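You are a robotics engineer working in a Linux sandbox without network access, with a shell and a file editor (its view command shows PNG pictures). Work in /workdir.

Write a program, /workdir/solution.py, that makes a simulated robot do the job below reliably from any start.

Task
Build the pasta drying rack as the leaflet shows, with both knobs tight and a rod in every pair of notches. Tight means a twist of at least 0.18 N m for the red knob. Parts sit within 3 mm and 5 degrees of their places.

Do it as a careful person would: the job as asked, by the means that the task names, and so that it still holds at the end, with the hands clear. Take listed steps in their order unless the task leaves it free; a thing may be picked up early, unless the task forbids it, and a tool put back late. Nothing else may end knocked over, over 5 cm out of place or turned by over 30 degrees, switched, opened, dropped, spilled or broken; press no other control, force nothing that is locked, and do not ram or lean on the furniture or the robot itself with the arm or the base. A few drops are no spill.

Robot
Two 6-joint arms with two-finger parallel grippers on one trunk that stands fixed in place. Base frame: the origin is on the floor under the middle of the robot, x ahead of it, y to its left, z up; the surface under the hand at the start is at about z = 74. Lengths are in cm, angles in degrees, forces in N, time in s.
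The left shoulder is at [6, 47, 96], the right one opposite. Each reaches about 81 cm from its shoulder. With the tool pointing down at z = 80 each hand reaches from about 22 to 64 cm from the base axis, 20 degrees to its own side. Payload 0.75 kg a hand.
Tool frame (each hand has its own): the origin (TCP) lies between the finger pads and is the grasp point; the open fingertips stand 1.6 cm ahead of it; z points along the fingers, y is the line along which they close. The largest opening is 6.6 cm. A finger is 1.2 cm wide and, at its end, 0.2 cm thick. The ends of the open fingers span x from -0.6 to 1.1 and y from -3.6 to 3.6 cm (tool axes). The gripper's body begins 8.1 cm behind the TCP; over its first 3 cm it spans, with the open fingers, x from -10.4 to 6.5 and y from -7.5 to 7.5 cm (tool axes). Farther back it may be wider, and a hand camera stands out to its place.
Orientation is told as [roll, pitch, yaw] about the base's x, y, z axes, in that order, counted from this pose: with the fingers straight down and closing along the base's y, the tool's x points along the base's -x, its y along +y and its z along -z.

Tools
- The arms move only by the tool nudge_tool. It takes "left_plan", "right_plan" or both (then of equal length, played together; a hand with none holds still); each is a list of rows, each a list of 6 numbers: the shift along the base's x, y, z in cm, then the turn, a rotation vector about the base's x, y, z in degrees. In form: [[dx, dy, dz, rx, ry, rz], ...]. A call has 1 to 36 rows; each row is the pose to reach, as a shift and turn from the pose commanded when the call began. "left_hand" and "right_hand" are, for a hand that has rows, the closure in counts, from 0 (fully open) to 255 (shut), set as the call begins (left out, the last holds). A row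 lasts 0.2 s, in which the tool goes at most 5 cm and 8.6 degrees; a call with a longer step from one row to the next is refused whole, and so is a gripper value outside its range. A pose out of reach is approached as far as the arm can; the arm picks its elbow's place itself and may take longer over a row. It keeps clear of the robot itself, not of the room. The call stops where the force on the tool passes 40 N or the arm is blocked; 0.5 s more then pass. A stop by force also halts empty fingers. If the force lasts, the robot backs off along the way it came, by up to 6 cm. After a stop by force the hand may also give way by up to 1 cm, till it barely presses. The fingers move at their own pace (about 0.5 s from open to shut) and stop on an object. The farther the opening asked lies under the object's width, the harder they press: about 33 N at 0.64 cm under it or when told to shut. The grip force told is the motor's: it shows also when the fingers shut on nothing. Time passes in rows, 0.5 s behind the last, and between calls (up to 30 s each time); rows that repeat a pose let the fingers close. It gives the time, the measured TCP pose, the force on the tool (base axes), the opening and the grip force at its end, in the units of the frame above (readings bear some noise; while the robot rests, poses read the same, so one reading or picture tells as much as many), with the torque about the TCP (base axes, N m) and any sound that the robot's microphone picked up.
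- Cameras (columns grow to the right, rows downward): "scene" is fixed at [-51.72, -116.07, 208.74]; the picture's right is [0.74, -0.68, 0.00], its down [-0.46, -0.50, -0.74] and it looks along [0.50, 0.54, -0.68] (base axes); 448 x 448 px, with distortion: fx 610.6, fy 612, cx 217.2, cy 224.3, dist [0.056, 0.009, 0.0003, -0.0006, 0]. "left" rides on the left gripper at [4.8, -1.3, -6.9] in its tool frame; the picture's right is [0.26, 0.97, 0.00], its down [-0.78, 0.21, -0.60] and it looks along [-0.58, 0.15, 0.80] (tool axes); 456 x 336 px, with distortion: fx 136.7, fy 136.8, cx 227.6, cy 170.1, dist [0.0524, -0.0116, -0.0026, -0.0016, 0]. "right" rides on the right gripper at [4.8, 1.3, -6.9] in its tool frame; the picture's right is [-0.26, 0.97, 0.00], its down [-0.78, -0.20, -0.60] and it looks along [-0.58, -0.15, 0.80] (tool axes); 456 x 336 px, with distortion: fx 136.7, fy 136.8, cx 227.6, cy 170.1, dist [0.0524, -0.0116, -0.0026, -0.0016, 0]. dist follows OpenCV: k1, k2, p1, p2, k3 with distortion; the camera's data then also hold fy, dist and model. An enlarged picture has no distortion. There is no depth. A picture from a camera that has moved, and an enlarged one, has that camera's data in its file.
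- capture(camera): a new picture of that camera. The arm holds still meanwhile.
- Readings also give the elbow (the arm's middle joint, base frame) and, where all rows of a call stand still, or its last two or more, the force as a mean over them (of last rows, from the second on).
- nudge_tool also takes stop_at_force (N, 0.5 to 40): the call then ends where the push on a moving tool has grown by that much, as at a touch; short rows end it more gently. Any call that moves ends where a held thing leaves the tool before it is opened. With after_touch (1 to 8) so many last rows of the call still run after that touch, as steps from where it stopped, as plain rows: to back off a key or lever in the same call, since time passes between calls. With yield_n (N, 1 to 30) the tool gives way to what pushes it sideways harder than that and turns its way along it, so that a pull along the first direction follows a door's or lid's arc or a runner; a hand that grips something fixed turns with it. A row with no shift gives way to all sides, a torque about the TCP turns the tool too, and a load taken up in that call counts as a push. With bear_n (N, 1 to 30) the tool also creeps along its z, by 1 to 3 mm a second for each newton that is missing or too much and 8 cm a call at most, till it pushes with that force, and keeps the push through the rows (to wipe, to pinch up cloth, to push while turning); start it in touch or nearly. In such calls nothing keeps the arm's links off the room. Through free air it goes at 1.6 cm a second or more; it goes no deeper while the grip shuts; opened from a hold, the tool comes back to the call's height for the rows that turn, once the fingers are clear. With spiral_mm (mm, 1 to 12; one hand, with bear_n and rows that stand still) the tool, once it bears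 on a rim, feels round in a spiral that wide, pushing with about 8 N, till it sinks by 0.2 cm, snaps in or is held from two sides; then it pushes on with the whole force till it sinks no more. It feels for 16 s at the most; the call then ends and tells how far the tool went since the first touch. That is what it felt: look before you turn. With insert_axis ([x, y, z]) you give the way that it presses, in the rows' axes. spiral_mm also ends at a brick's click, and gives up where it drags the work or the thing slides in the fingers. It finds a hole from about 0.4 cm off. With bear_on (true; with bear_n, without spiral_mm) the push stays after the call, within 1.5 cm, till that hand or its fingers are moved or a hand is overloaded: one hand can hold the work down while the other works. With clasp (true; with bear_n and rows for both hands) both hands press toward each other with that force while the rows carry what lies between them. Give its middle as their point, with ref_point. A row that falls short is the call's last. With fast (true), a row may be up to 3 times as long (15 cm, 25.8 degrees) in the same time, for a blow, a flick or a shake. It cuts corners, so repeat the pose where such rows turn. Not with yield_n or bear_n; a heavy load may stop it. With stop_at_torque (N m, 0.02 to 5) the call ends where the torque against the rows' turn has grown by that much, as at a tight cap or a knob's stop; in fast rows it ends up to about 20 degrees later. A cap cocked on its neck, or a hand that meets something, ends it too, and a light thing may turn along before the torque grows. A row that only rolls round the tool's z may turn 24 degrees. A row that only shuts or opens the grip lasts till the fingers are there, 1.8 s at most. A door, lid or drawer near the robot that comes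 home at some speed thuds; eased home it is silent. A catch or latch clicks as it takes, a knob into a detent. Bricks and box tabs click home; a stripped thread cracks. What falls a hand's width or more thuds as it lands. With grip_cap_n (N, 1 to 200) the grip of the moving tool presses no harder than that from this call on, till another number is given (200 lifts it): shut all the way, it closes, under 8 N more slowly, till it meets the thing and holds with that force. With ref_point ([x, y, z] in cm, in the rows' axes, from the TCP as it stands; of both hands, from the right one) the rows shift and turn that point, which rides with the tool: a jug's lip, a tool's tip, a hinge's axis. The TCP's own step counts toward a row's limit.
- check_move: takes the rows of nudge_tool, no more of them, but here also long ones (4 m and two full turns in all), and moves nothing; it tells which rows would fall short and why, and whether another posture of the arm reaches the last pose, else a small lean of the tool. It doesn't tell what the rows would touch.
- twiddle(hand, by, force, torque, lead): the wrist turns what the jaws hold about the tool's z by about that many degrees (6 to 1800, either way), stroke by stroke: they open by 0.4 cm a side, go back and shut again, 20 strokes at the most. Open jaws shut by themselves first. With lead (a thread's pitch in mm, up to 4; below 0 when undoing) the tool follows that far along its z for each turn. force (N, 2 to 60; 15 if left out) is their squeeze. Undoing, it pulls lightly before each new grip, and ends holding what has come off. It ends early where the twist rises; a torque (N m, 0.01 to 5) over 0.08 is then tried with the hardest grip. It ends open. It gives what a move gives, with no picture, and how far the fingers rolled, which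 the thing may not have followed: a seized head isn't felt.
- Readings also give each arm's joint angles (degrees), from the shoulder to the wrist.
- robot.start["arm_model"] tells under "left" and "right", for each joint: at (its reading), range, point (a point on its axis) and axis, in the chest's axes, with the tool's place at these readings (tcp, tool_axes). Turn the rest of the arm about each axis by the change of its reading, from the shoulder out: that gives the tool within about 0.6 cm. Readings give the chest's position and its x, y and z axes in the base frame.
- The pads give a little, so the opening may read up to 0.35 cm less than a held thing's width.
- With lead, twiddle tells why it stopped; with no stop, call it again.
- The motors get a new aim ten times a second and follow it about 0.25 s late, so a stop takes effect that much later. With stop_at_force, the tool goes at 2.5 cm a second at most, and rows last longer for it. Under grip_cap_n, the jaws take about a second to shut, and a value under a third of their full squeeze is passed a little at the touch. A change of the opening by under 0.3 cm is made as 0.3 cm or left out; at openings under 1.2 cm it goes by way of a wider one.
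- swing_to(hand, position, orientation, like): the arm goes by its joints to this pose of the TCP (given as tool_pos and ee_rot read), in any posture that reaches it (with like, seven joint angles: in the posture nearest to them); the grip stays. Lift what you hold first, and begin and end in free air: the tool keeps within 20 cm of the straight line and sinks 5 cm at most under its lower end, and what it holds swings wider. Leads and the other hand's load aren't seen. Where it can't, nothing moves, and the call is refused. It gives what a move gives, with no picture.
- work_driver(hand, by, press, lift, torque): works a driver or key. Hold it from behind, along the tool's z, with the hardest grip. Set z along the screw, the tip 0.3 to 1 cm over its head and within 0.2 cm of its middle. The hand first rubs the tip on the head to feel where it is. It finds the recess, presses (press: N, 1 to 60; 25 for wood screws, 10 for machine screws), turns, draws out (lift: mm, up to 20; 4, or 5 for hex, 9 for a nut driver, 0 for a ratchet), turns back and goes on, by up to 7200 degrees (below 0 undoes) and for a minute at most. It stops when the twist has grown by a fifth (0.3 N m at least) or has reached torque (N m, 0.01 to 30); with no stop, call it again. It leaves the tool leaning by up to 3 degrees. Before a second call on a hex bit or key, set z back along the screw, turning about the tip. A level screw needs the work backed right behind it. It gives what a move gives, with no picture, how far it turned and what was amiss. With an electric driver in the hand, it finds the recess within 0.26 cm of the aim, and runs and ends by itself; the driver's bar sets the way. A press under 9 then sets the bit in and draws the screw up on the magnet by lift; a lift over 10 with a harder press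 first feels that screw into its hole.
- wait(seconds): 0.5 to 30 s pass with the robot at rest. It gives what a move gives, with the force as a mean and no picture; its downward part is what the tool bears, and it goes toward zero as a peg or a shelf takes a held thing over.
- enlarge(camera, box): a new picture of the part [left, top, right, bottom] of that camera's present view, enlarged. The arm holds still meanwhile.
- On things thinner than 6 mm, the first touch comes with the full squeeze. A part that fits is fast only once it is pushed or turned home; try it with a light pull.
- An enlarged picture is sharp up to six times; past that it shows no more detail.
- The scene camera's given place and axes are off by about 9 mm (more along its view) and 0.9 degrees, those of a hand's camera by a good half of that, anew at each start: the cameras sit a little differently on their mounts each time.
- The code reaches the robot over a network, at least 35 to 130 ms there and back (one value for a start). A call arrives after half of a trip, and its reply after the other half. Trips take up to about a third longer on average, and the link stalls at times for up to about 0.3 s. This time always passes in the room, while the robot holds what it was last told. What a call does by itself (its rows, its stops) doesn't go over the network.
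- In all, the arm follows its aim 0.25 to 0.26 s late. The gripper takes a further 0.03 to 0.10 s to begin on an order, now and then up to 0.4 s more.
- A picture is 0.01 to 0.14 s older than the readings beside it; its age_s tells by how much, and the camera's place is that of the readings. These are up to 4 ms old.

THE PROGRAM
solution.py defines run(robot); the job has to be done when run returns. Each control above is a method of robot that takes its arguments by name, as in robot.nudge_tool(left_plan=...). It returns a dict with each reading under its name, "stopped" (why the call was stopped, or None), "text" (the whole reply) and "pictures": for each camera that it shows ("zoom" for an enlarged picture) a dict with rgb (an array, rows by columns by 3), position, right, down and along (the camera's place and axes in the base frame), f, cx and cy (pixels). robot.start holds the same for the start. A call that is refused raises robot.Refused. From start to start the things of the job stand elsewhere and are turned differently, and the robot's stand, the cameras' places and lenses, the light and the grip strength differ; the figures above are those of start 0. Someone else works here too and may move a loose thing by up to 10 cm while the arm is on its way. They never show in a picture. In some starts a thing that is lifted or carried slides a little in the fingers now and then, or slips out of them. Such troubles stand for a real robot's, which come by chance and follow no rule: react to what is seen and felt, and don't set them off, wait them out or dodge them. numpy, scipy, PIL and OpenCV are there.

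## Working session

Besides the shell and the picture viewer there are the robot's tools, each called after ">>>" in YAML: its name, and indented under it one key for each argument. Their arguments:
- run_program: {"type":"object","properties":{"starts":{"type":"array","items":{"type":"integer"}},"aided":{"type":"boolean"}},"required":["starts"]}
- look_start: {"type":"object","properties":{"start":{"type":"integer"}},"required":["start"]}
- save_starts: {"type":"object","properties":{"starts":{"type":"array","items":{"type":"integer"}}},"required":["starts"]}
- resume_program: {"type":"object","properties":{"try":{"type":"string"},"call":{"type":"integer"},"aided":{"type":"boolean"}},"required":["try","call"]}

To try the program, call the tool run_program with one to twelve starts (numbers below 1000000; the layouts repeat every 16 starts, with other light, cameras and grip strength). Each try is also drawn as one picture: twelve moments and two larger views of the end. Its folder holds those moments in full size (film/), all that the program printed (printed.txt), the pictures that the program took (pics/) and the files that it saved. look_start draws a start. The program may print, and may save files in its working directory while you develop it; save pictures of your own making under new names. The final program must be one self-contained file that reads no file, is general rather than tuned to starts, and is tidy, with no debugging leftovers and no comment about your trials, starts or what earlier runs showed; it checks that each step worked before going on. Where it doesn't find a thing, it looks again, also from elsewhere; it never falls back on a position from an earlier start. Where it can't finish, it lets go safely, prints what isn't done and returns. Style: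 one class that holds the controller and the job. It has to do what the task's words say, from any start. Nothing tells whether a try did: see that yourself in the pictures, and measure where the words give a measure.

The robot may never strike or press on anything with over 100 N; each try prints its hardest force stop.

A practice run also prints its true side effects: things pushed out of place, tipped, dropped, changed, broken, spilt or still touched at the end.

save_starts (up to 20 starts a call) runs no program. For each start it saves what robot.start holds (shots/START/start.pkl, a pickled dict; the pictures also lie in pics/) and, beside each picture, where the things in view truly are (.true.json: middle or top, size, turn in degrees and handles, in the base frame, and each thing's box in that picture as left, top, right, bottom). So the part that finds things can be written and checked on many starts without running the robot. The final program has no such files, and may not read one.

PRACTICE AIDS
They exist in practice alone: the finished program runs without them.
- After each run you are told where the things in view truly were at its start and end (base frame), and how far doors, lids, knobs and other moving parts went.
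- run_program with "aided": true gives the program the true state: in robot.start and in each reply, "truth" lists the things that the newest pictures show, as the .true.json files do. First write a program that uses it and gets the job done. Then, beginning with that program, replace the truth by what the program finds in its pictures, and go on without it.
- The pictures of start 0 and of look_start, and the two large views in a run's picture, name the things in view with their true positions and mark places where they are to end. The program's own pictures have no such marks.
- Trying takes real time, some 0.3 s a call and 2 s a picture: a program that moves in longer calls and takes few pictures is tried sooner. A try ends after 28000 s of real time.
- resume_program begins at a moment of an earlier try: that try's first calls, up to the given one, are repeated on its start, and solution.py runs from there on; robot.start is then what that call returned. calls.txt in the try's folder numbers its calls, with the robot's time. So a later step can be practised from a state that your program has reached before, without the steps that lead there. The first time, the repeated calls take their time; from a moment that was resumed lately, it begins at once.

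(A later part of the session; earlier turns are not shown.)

```bash
cd /workdir; cat src/a_head.py src/b_models.py src/c_vision.py src/d_kin.py; cat dev/build.py dev/util.py
```

```text
"""Builds the pasta drying rack: tray, uprights, bearers, knobs and rods, in the leaflet's order.

Every part has a small 3-D model whose edges are fitted to the hand cameras' pictures. One Kalman
filter holds the poses of the parts together with the joint offsets and camera mounts of both arms,
so the arms calibrate themselves while they work. Lengths are in cm, angles in radians unless named
otherwise, and a pose is a 4x4 matrix.
"""
from types import SimpleNamespace

import cv2
import numpy as np
from scipy.spatial.transform import Rotation

HANDS = ("right", "left")
TABLE_Z = 74.0
SHOULDER = {"right": np.array([6.0, -47.0, 96.0]), "left": np.array([6.0, 47.0, 96.0])}
UPPER_ARM, FOREARM, HAND, ELBOW_BEND = np.hypot(30, 6), 30.0, 20.0, np.arctan2(6, 30)
JOINT_LIMITS = np.radians([[-100, -60, 2, -172, -102, -172], [100, 69, 172, 172, 123, 172]])
JOINT_STICTION = np.radians([0.12, 0.75, 0.3, 0.12, 0.18, 0.15])
TOOL_DOWN = np.diag([-1.0, 1.0, -1.0, 1.0])
MAX_OPENING = 6.6

PINE, WALNUT, RED, STEEL, BLACK, ANY, GREEN = range(7)

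BASE_TOP, SOCKET_X, SOCKET_HALF = 2.6, 11.5, 1.03
POST_LENGTH, FOOT_TENON, HEAD_TENON, STUD = 17.0, 2.0, 1.7, 0.8
BEARER_TOP, NOTCH_FLOOR, NOTCH_HALF = 1.8, 0.9, 0.65
NOTCHES = (-11.6, -8.8, -6.0, -3.2, 3.2, 6.0, 8.8, 11.6)
ROD_RADIUS, BEAD_RADIUS, BEAD_Z = 0.5, 0.74, 13.87


def shift(x=0.0, y=0.0, z=0.0):
    """Pose(s) of a pure translation."""
    place = np.stack(np.broadcast_arrays(x, y, z), -1)
    pose = np.tile(np.eye(4), place.shape[:-1] + (1, 1))
    pose[..., :3, 3] = place
    return pose


def turn(axis, angle):
    """Pose(s) of a rotation about the x, y or z axis."""
    i, j = {"x": (1, 2), "y": (2, 0), "z": (0, 1)}[axis]
    pose = np.tile(np.eye(4), np.shape(angle) + (1, 1))
    pose[..., i, i] = pose[..., j, j] = np.cos(angle)
    pose[..., j, i] = np.sin(angle)
    pose[..., i, j] = -np.sin(angle)
    return pose


def spin(axis, degrees):
    return turn(axis, np.radians(degrees))


def invert(pose):
    return np.linalg.inv(pose)


def carry(pose, points):
    """Points of a frame, told in the frame that the pose(s) are given in."""
    return points @ np.swapaxes(pose[..., :3, :3], -1, -2) + pose[..., None, :3, 3]


def to_pose(twist):
    """Pose from a shift and a rotation vector."""
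    pose = shift(*twist[:3])
    pose[:3, :3] = cv2.Rodrigues(np.array(twist[3:], float))[0]
    return pose


def to_twist(pose):
    return np.r_[pose[:3, 3], Rotation.from_matrix(pose[:3, :3]).as_rotvec()]


def gap(start, end):
    """Shift and turn, in the base's axes, that lead from one pose to another."""
    return np.r_[end[:3, 3] - start[:3, 3], Rotation.from_matrix(end[:3, :3] @ start[:3, :3].T).as_rotvec()]


def advance(pose, step):
    """The pose after a shift and turn given in the base's axes."""
    moved = to_pose(step) @ pose
    moved[:3, 3] = pose[:3, 3] + step[:3]
    return moved


def adjoint(pose):
    """Matrix that takes a small twist from a frame to its parent frame."""
    matrix = np.zeros((6, 6))
    matrix[:3, :3] = matrix[3:, 3:] = pose[:3, :3]
    matrix[:3, 3:] = np.cross(pose[:3, 3], pose[:3, :3].T).T
    return matrix


def ramp(value, zero, one):
    return np.clip((value - zero) / (one - zero), 0, 1)


    # ------------------------------------------------------------------ models of the parts

    @staticmethod
    def block(x, y, z, material, top=None, drawn=True):
        """A box, or with `top` (x and y at the second z) a tapered one. A lone number means +-."""
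        x, y, z, top_x, top_y = [(-v, v) if np.isscalar(v) else v for v in (x, y, z, *(top or (x, y)))]
        corners = [[[(a, b, c) for a in xs] for b in ys] for xs, ys, c in ((x, y, z[0]), (top_x, top_y, z[1]))]
        return np.array(corners, float), material, drawn

    @staticmethod
    def shape(blocks=(), cylinders=(), balls=()):
        """Bounding planes and edge points of blocks, with cylinders and balls on the z axis."""
        normals, offsets, points, steps = [], [], [np.zeros((0, 3))], [np.zeros((0, 3))]
        for corners, _, drawn in blocks:
            for axis in range(3):
                faces = np.moveaxis(corners, axis, 0)
                for face in faces:
                    normal = np.cross(face[1, 1] - face[0, 0], face[1, 0] - face[0, 1])
                    normal *= np.sign(normal @ (face.mean((0, 1)) - corners.mean((0, 1, 2)))) / np.linalg.norm(normal)
                    normals.append(normal)
                    offsets.append(normal @ face[0, 0])
                for start, end in zip(faces[0].reshape(4, 3), faces[1].reshape(4, 3)):
                    count = int(np.linalg.norm(end - start) / 0.15)
                    if drawn and count > 1:
                        points.append(start + (end - start) * np.arange(1, count)[:, None] / count)
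                        steps.append(np.tile((end - start) / count, (count - 1, 1)))
        extent = [corners.reshape(-1, 3) for corners, _, _ in blocks]
        extent += [[(-r, -r, z0), (r, r, z1)] for z0, z1, r, _ in cylinders]
        extent += [[(-r, -r, z - r), (r, r, z + r)] for z, r, _ in balls]
        extent = np.vstack(extent)
        return SimpleNamespace(normals=np.array(normals), offsets=np.array(offsets), cylinders=cylinders, balls=balls,
                               materials=np.array([b[1] for b in blocks]), points=np.vstack(points),
                               steps=np.vstack(steps), low=extent.min(0), high=extent.max(0))

    def part_shapes(self):
        block = self.block
        inner, outer, board, rail = SOCKET_X - SOCKET_HALF, SOCKET_X + SOCKET_HALF, (0, BASE_TOP), (BASE_TOP, 3.05)
        base = [block(inner, 6.5, board, PINE)]
        walls = [0.83, *np.add.outer(NOTCHES[4:], (-NOTCH_HALF, NOTCH_HALF)).ravel(), 12.9]
        bearer = []
        for s in (-1, 1):
            base += [block((s * outer, s * 14), 6.5, board, PINE),
                     block((inner, outer), (s * SOCKET_HALF, s * 6.5), board, PINE),
                     block((-inner, -outer), (s * SOCKET_HALF, s * 6.5), board, PINE),
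                     block((s * inner, s * outer), SOCKET_HALF, (0, 0.5), PINE, drawn=False),
                     block((s * 9.15, s * 9.75), 3.5, rail, WALNUT), block(7, (s * 5.15, s * 5.75), rail, WALNUT)]
            bearer += [block(walls[0], (s * walls[0], s * 1.3), (0, BEARER_TOP), WALNUT)]
            bearer += [block((s * a, s * b), 1.3, (0, NOTCH_FLOOR if i % 2 else BEARER_TOP), WALNUT)
                       for i, (a, b) in enumerate(zip(walls, walls[1:]))]
        head = POST_LENGTH + HEAD_TENON
        upright = [block(1.29, 1.29, (0, POST_LENGTH), PINE), block(1, 1, (0, 0.2 - FOOT_TENON), PINE),
                   block(1, 1, (0.2 - FOOT_TENON, -FOOT_TENON), PINE, top=(0.85, 0.85)),
                   block(0.8, 0.8, (POST_LENGTH, head - 0.2), PINE),
                   block(0.8, 0.8, (head - 0.2, head), PINE, top=(0.65, 0.65))]
        tray = [block(8.97, 4.97, (1.779, 1.78), STEEL), block(8.9, 4.9, (0, 1.77), ANY, drawn=False)]
        return {"base": self.shape(base), "tray": self.shape(tray), "bearer": self.shape(bearer),
                "upright": self.shape(upright, [(head, head + STUD, 0.3, STEEL)]),
                "knob": self.shape(cylinders=[(0, 1.8, 1.5, RED), (1.8, 2.2, 1.12, RED)]),
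                "rod": self.shape(cylinders=[(-BEAD_Z, BEAD_Z, ROD_RADIUS, PINE)],
                                  balls=[(-BEAD_Z, BEAD_RADIUS, PINE), (BEAD_Z, BEAD_RADIUS, PINE)])}

    def finger_shape(self, opening):
        blocks = []
        for s in (-1, 1):
            def span(thickness):
                return s * opening / 2, s * (opening / 2 + thickness)
            blocks += [self.block((-0.6, 0.6), span(0.2), (1.6, -2.0), BLACK, top=((-1.3, 1.3), span(1.7))),
                       self.block((-1.3, 1.3), span(1.7), (-2.0, -4.0), BLACK, top=((-1.8, 1.8), span(3.6)), drawn=False),
                       self.block((-1.8, 1.8), span(3.6), (-4.0, -8.0), BLACK, drawn=False)]
        return self.shape(blocks)

    # ------------------------------------------------------------------ fitting models to pictures

    @staticmethod
    def project(view, points):
        return points[..., :2] / np.maximum(points[..., 2:], 0.3) * view.focal + view.centre

    @staticmethod
    def rays(view, pixels):
        return np.c_[(pixels - view.centre) / view.focal, np.ones(len(pixels))]

    @staticmethod
    def likeness(colours, green):
        """How much colours look like each material, given the table's colour in this camera."""
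        colours = np.maximum(colours, 0) + 4
        u = np.log(colours[..., 0] / colours[..., 1]) - green[0] - 0.27
        v = np.log(colours[..., 2] / colours[..., 1]) - green[1] - 0.15
        light = np.log(colours.sum(-1) / 3 / green[2])
        redness = u + 0.55 * v
        red = ramp(redness, 0.38, 0.5)
        grey = ramp(np.abs(u), 0.16, 0.09) * ramp(v, -0.24, -0.16)
        black = grey * ramp(light, -0.3, -0.55)
        pine = ramp(u, 0.0, 0.09) * ramp(v, -0.14, -0.24) * ramp(redness, 0.12, 0.04)
        walnut = ramp(u, 0.02, 0.1) * ramp(redness, -0.02, 0.06) * ramp(light, 0.35, 0.1)
        walnut = np.maximum(walnut, ramp(light, -0.65, -0.9) * ramp(u, -0.2, -0.08)) * (1 - red)
        return np.stack([pine, walnut, red, grey * ramp(light, -0.6, -0.3), black, np.ones_like(u),
                         ramp(u, -0.06, -0.16)], -1)

    @staticmethod
    def cast(things, rays):
        """Depth, material and face normal of what each camera ray meets first."""
        depth, material, normal = np.full(len(rays), 1e3), np.full(len(rays), ANY), np.zeros((len(rays), 3))

        def note(index, distance, hit, stuff, face):
            hit = hit & (distance > 0) & (distance < depth[index])
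            depth[index[hit]] = distance[hit]
            material[index[hit]] = np.broadcast_to(stuff, hit.shape)[hit]
            normal[index[hit]] = np.broadcast_to(face, hit.shape + (3,))[hit]

        for shape, pose in things:
            origin, way = -pose[:3, 3] @ pose[:3, :3], rays @ pose[:3, :3] + 1e-9
            a, b = (shape.low - origin) / way, (shape.high - origin) / way
            index = np.flatnonzero(np.maximum(np.minimum(a, b).max(1), 0) < np.maximum(a, b).min(1))
            way = way[index]
            if not len(index):
                continue
            if len(shape.materials):
                slope = (way @ shape.normals.T).reshape(len(way), -1, 6)
                reach = (shape.offsets - shape.normals @ origin).reshape(-1, 6) / slope
                entries = np.where(slope < 0, reach, -1e9)
                entry = entries.max(2)
                entry[(entry > np.where(slope > 0, reach, 1e9).min(2)) | (entry < 0)] = 1e4
                rows, first = np.arange(len(way)), entry.argmin(1)
                face = shape.normals[6 * first + entries[rows, first].argmax(1)] @ pose[:3, :3].T
                note(index, entry[rows, first], True, shape.materials[first], face)
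            for z0, z1, radius, stuff in shape.cylinders:
                square, along = (way[:, :2] ** 2).sum(1), way[:, :2] @ origin[:2]
                chord = along ** 2 - square * (origin[:2] @ origin[:2] - radius ** 2)
                half = np.sqrt(np.maximum(chord, 0))
                caps = np.sort((np.array([z0, z1]) - origin[2]) / way[:, 2:], 1)
                entry = np.maximum((-along - half) / square, caps[:, 0])
                hit = (chord > 0) & (entry < np.minimum((half - along) / square, caps[:, 1]))
                note(index, entry, hit, stuff, (entry == caps[:, 0])[:, None] * pose[:3, 2])
            for z, radius, stuff in shape.balls:
                offset = origin - (0, 0, z)
                square, along = (way ** 2).sum(1), way @ offset
                chord = along ** 2 - square * (offset @ offset - radius ** 2)
                note(index, (-along - np.sqrt(np.maximum(chord, 0))) / square, chord > 0, stuff, 0)
        return depth, material, normal

    @staticmethod
    def outline(shape, pose):
        """Points on a shape's edges and on the contours of its round pieces, with their tangents."""
        eye = -pose[:3, 3] @ pose[:3, :3]
        curves = []
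        for z0, z1, radius, _ in shape.cylinders:
            z = np.arange(z0 + 0.05, z1, 0.1)
            for side in (-1, 1):
                angle = np.arctan2(eye[1], eye[0]) + side * np.arccos(radius / max(np.hypot(*eye[:2]), radius))
                curves.append(np.c_[np.tile([radius * np.cos(angle), radius * np.sin(angle)], (len(z), 1)), z])
            angle = np.arange(0, 2 * np.pi, 0.1 / radius)
            curves += [np.c_[radius * np.cos(angle), radius * np.sin(angle), np.full(len(angle), z)] for z in (z0, z1)]
        for z, radius, _ in shape.balls:
            sight = eye - (0, 0, z)
            across = np.linalg.svd(sight[None])[2][1:]
            near = min(radius / np.linalg.norm(sight), 0.9)
            angle = np.arange(0, 2 * np.pi, 0.1 / radius)
            ring = np.c_[np.cos(angle), np.sin(angle)] @ across * radius * np.sqrt(1 - near ** 2)
            curves.append(ring + sight * near ** 2 + (0, 0, z))
        curves = [curve for curve in curves if len(curve) > 2]
        return (np.vstack([shape.points] + curves),
                np.vstack([shape.steps] + [np.gradient(curve, axis=0) for curve in curves]))

    def visible_edges(self, view, shape, pose, others):
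        """Evenly spread edge points that should show in the picture, and the materials beside them."""
        points, steps = self.outline(shape, pose)
        seen = carry(pose, points)
        pixels = self.project(view, seen)
        tangent = self.project(view, carry(pose, points + steps)) - pixels
        length = np.linalg.norm(tangent, axis=1)
        keep = np.flatnonzero((seen[:, 2] > 1.5) & (pixels > 3).all(1) & (pixels < view.size - 4).all(1)
                              & (length * seen[:, 2] > 0.015 * view.focal))
        spacing = np.clip(length[keep].sum() / 900, 2.5, 7)
        keep = keep[np.diff(np.cumsum(length[keep]) // spacing, prepend=-1) > 0]
        pixels, tangent, distance = pixels[keep], tangent[keep] / length[keep, None], seen[keep, 2]
        normal = tangent[:, ::-1] * (-1, 1)
        probes = np.vstack([pixels + side * normal for side in (-0.1, 0.1, -2.0, 2.0)])
        depth, material, face = [a.reshape((4, len(keep)) + a.shape[1:])
                                 for a in self.cast([(shape, pose)] + others, self.rays(view, probes))]

        def bends(i, j):
            return np.abs(face[i] - face[j]).sum(1) > 0.5

        border = material[0] != material[1]
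        crease = (bends(0, 1) | (np.abs(depth[0] - depth[1]) > 0.3)) & ~bends(0, 2) & ~bends(1, 3)
        good = ((np.abs(depth[:2].min(0) - distance) < 0.15 + 0.012 * distance) & (border | crease)
                & (material[0] == material[2]) & (material[1] == material[3]))
        if BLACK not in shape.materials:
            good &= (material != BLACK).all(0)
        return SimpleNamespace(index=keep[good], points=points[keep[good]], pixels=pixels[good], normal=normal[good],
                               tangent=tangent[good], sides=material[:2, good], border=border[good])

    def match_edges(self, view, edges, reach):
        """Adds to each edge point its likeliest places along its normal, within `reach` pixels."""
        offsets = np.arange(-reach - 3, reach + 3.01, 0.5)
        line = edges.pixels[:, None] + offsets[:, None] * edges.normal[:, None]
        colours = sum(cv2.remap(view.image, (line + side * edges.tangent[:, None]).astype(np.float32), None,
                                cv2.INTER_LINEAR, borderMode=cv2.BORDER_REPLICATE) for side in (-1.2, 0, 1.2)) / 3
        like, rows = self.likeness(colours, view.green), np.arange(len(line))
        before, after = like[rows, :, edges.sides[0]], like[rows, :, edges.sides[1]]
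        before, after = [np.where((side == ANY)[:, None], 1 - 0.85 * other, own)
                         for side, own, other in zip(edges.sides, (before, after), (after, before))]
        agreement = (0.5 * (before[:, :-12] + before[:, 2:-10]) + 0.03) * (0.5 * (after[:, 12:] + after[:, 10:-2]) + 0.03)
        slope = np.linalg.norm(colours[:, 2:] - colours[:, :-2], axis=2)
        left, peak, right = slope[:, 4:-6], slope[:, 5:-5], slope[:, 6:-4]
        strength = np.where(edges.border[:, None], peak ** 2 / (peak ** 2 + 30), 0.5 * peak ** 2 / (peak ** 2 + 120))
        score = strength * agreement * ((peak >= left) & (peak > right))
        best = rows[:, None], np.argsort(-score, 1)[:, :4]
        fine = np.clip(0.25 * (left - right)[best] / np.minimum((left + right - 2 * peak)[best], -1e-6), -0.5, 0.5)
        edges.found = (edges.pixels * edges.normal).sum(1)[:, None] + offsets[6:-6][best[1]] + fine
        edges.score = score[best]

    def edge_errors(self, view, edges, pose, sigma):
        """Pixel error, weight and derivative by the part's own twist, for each edge point."""
        seen = carry(pose, edges.points)
        misses = edges.found - (self.project(view, seen) * edges.normal).sum(1)[:, None]
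        shares = edges.score * np.exp(-0.5 * (misses / sigma) ** 2)
        shares /= shares.sum(1, keepdims=True) + 0.15
        weight = shares.sum(1)
        slope = np.c_[edges.normal, -(edges.normal * seen[:, :2]).sum(1) / seen[:, 2]]
        slope = slope * view.focal / seen[:, 2:] @ pose[:3, :3]
        return (shares * misses).sum(1) / (weight + 1e-9), weight, np.c_[slope, np.cross(edges.points, slope)]

    def fit(self, view, shape, guess, spread, others):
        """Fits a shape whose pose in the camera is `guess` with covariance `spread`; None if out of sight."""
        pose, stiffness, reach = guess, np.linalg.inv(spread), None
        while True:
            edges = self.visible_edges(view, shape, pose, others)
            if edges.border.sum() < 10:
                return None
            if reach is None:
                self.match_edges(view, edges, 3)
                slope = self.edge_errors(view, edges, pose, 1)[2]
                reach = int(np.clip(2.5 * np.sqrt(np.percentile((slope @ spread * slope).sum(1), 80)), 5, 40))
            self.match_edges(view, edges, reach)
            for sigma in np.geomspace(max(0.6 * reach, 1), max(0.2 * reach, 0.7), 6):
                error, weight, slope = self.edge_errors(view, edges, pose, sigma)
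                pull = slope.T * weight / (2 * sigma) ** 2
                back = stiffness @ to_twist(invert(pose) @ guess)
                pose = pose @ to_pose(np.linalg.solve(pull @ slope + stiffness, pull @ error + back))
            if reach <= 3:
                break
            reach = max(3, int(reach / 2.2))
        error, weight, slope = self.edge_errors(view, edges, pose, 0.8)
        pull = slope.T * weight / 1.2 ** 2
        return SimpleNamespace(pose=pose, information=pull @ slope, gradient=pull @ error, edges=edges, weight=weight,
                               count=int(edges.border.sum()), quality=float(weight[edges.border].mean()))

    # ------------------------------------------------------------------ kinematics

    @staticmethod
    def links(hand, joints):
        """Frames after each of the six joints, and last the tool's, for one or many joint sets."""
        q = np.moveaxis(joints, -1, 0)
        waist = shift(*SHOULDER[hand]) @ turn("z", q[0])
        upper = waist @ turn("y", q[1] + ELBOW_BEND)
        elbow = upper @ shift(z=UPPER_ARM) @ turn("y", q[2] - ELBOW_BEND - np.pi / 2)
        forearm = elbow @ shift(x=FOREARM) @ turn("x", q[3])
        wrist = forearm @ turn("y", q[4])
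        flange = wrist @ turn("x", q[5])
        return waist, upper, elbow, forearm, wrist, flange, flange @ shift(x=HAND) @ spin("y", 90)

    def forward(self, hand, joints):
        return self.links(hand, joints)[-1]

    @staticmethod
    def inverse(hand, pose, roll=0.0):
        """Elbow-up joint angles for tool pose(s), with the forearm's roll on the side of `roll`."""
        wrist = pose[..., :3, 3] - HAND * pose[..., :3, 2] - SHOULDER[hand]
        waist, span = np.arctan2(wrist[..., 1], wrist[..., 0]), np.linalg.norm(wrist, axis=-1)
        slant = np.arccos(wrist[..., 2] / span)
        upper = slant - np.arccos(np.clip((UPPER_ARM ** 2 + span ** 2 - FOREARM ** 2) / (2 * UPPER_ARM * span), -1, 1))
        fore = slant + np.arccos(np.clip((FOREARM ** 2 + span ** 2 - UPPER_ARM ** 2) / (2 * FOREARM * span), -1, 1))
        m = turn("y", np.pi / 2 - fore) @ turn("z", -waist) @ pose @ spin("y", -90)
        side = np.where(np.cos(np.arctan2(m[..., 1, 0], -m[..., 2, 0]) - roll) < 0, -1, 1)
        return np.stack([waist, upper - ELBOW_BEND, fore - upper + ELBOW_BEND,
                         np.arctan2(side * m[..., 1, 0], -side * m[..., 2, 0]),
                         side * np.arccos(np.clip(m[..., 0, 0], -1, 1)),
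                         np.arctan2(side * m[..., 0, 1], side * m[..., 0, 2])], -1)

    def joint_twists(self, hand, joints, pose):
        """How a pose that rides on the tool moves, in its own axes, as each joint turns."""
        back = invert(pose)
        return np.array([adjoint(back @ frame)[:, 3 + axis]
                         for frame, axis in zip(self.links(hand, joints), (2, 1, 1, 0, 1, 0))]).T

import glob
fs=sorted(glob.glob('/workdir/src/*.py'))
t=''
for f in fs:
    s=open(f).read()
    if f.endswith('b_models.py') and 'class ' not in t: t+='class RackBuilder:\n'
    t+=s
open('/workdir/rack.py','w').write(t)
import os; os.environ['OMP_NUM_THREADS']=os.environ['OPENBLAS_NUM_THREADS']='1'
import sys; sys.path[:0]=['/workdir','/workdir/dev']
from rack import *; from mont import mont; import pickle
np.set_printoptions(linewidth=200,suppress=True,precision=2)
def campose(pic):
    U,_,V=np.linalg.svd(np.array([pic['right'],pic['down'],pic['along']]).T); G=shift(*pic['position']); G[:3,:3]=U@V; return G
def mkview(pic):
    rgb=pic['rgb']
    if 'dist' in pic:
        K=np.array([[pic['f'],0,pic['cx']],[0,pic['fy'],pic['cy']],[0,0,1]]); K2=K.copy(); K2[1,1]=pic['f']; rgb=cv2.undistort(rgb,K,np.array(pic['dist']),None,K2)
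    im=cv2.GaussianBlur(rgb.astype(np.float32),(0,0),0.6); c=im[::3,::3]+4; u=np.log(c[...,0]/c[...,1]); v=np.log(c[...,2]/c[...,1]); g=u<-0.15
    green=(np.median(u[g]),np.median(v[g]),np.median(c.mean(2)[g])) if g.mean()>0.05 else (-.27,-.15,105)
    return SimpleNamespace(rgb=rgb,image=im,focal=pic['f'],centre=np.array([pic['cx'],pic['cy']]),size=np.array(rgb.shape[1::-1]),green=green,C=campose(pic))
def draw(view,fits,k=2,base=None):
    im=cv2.resize(np.clip(view.image,0,255).astype(np.uint8) if base is None else base,None,fx=k,fy=k,interpolation=cv2.INTER_CUBIC)
    for f in fits:
        if f is None: continue
        for q,w in zip(RackBuilder.project(view,carry(f.pose,f.edges.points)),f.weight):
            cv2.circle(im,(int(((q[0]+.5)*k-.5)*8),int(((q[1]+.5)*k-.5)*8)),int(5*k),(0,255,255) if w>0.4 else (255,0,0),-1,cv2.LINE_AA,3)
    return im
def readpose(r,h):
    G=shift(*r[h+'_tool_pos']); G[:3,:3]=Rotation.from_euler('xyz',r[h+'_ee_rot'],degrees=True).as_matrix(); return G@TOOL_DOWN
def cov(p,a): return np.diag(np.r_[np.broadcast_to(p,3),np.radians(np.broadcast_to(a,3))]**2)
```

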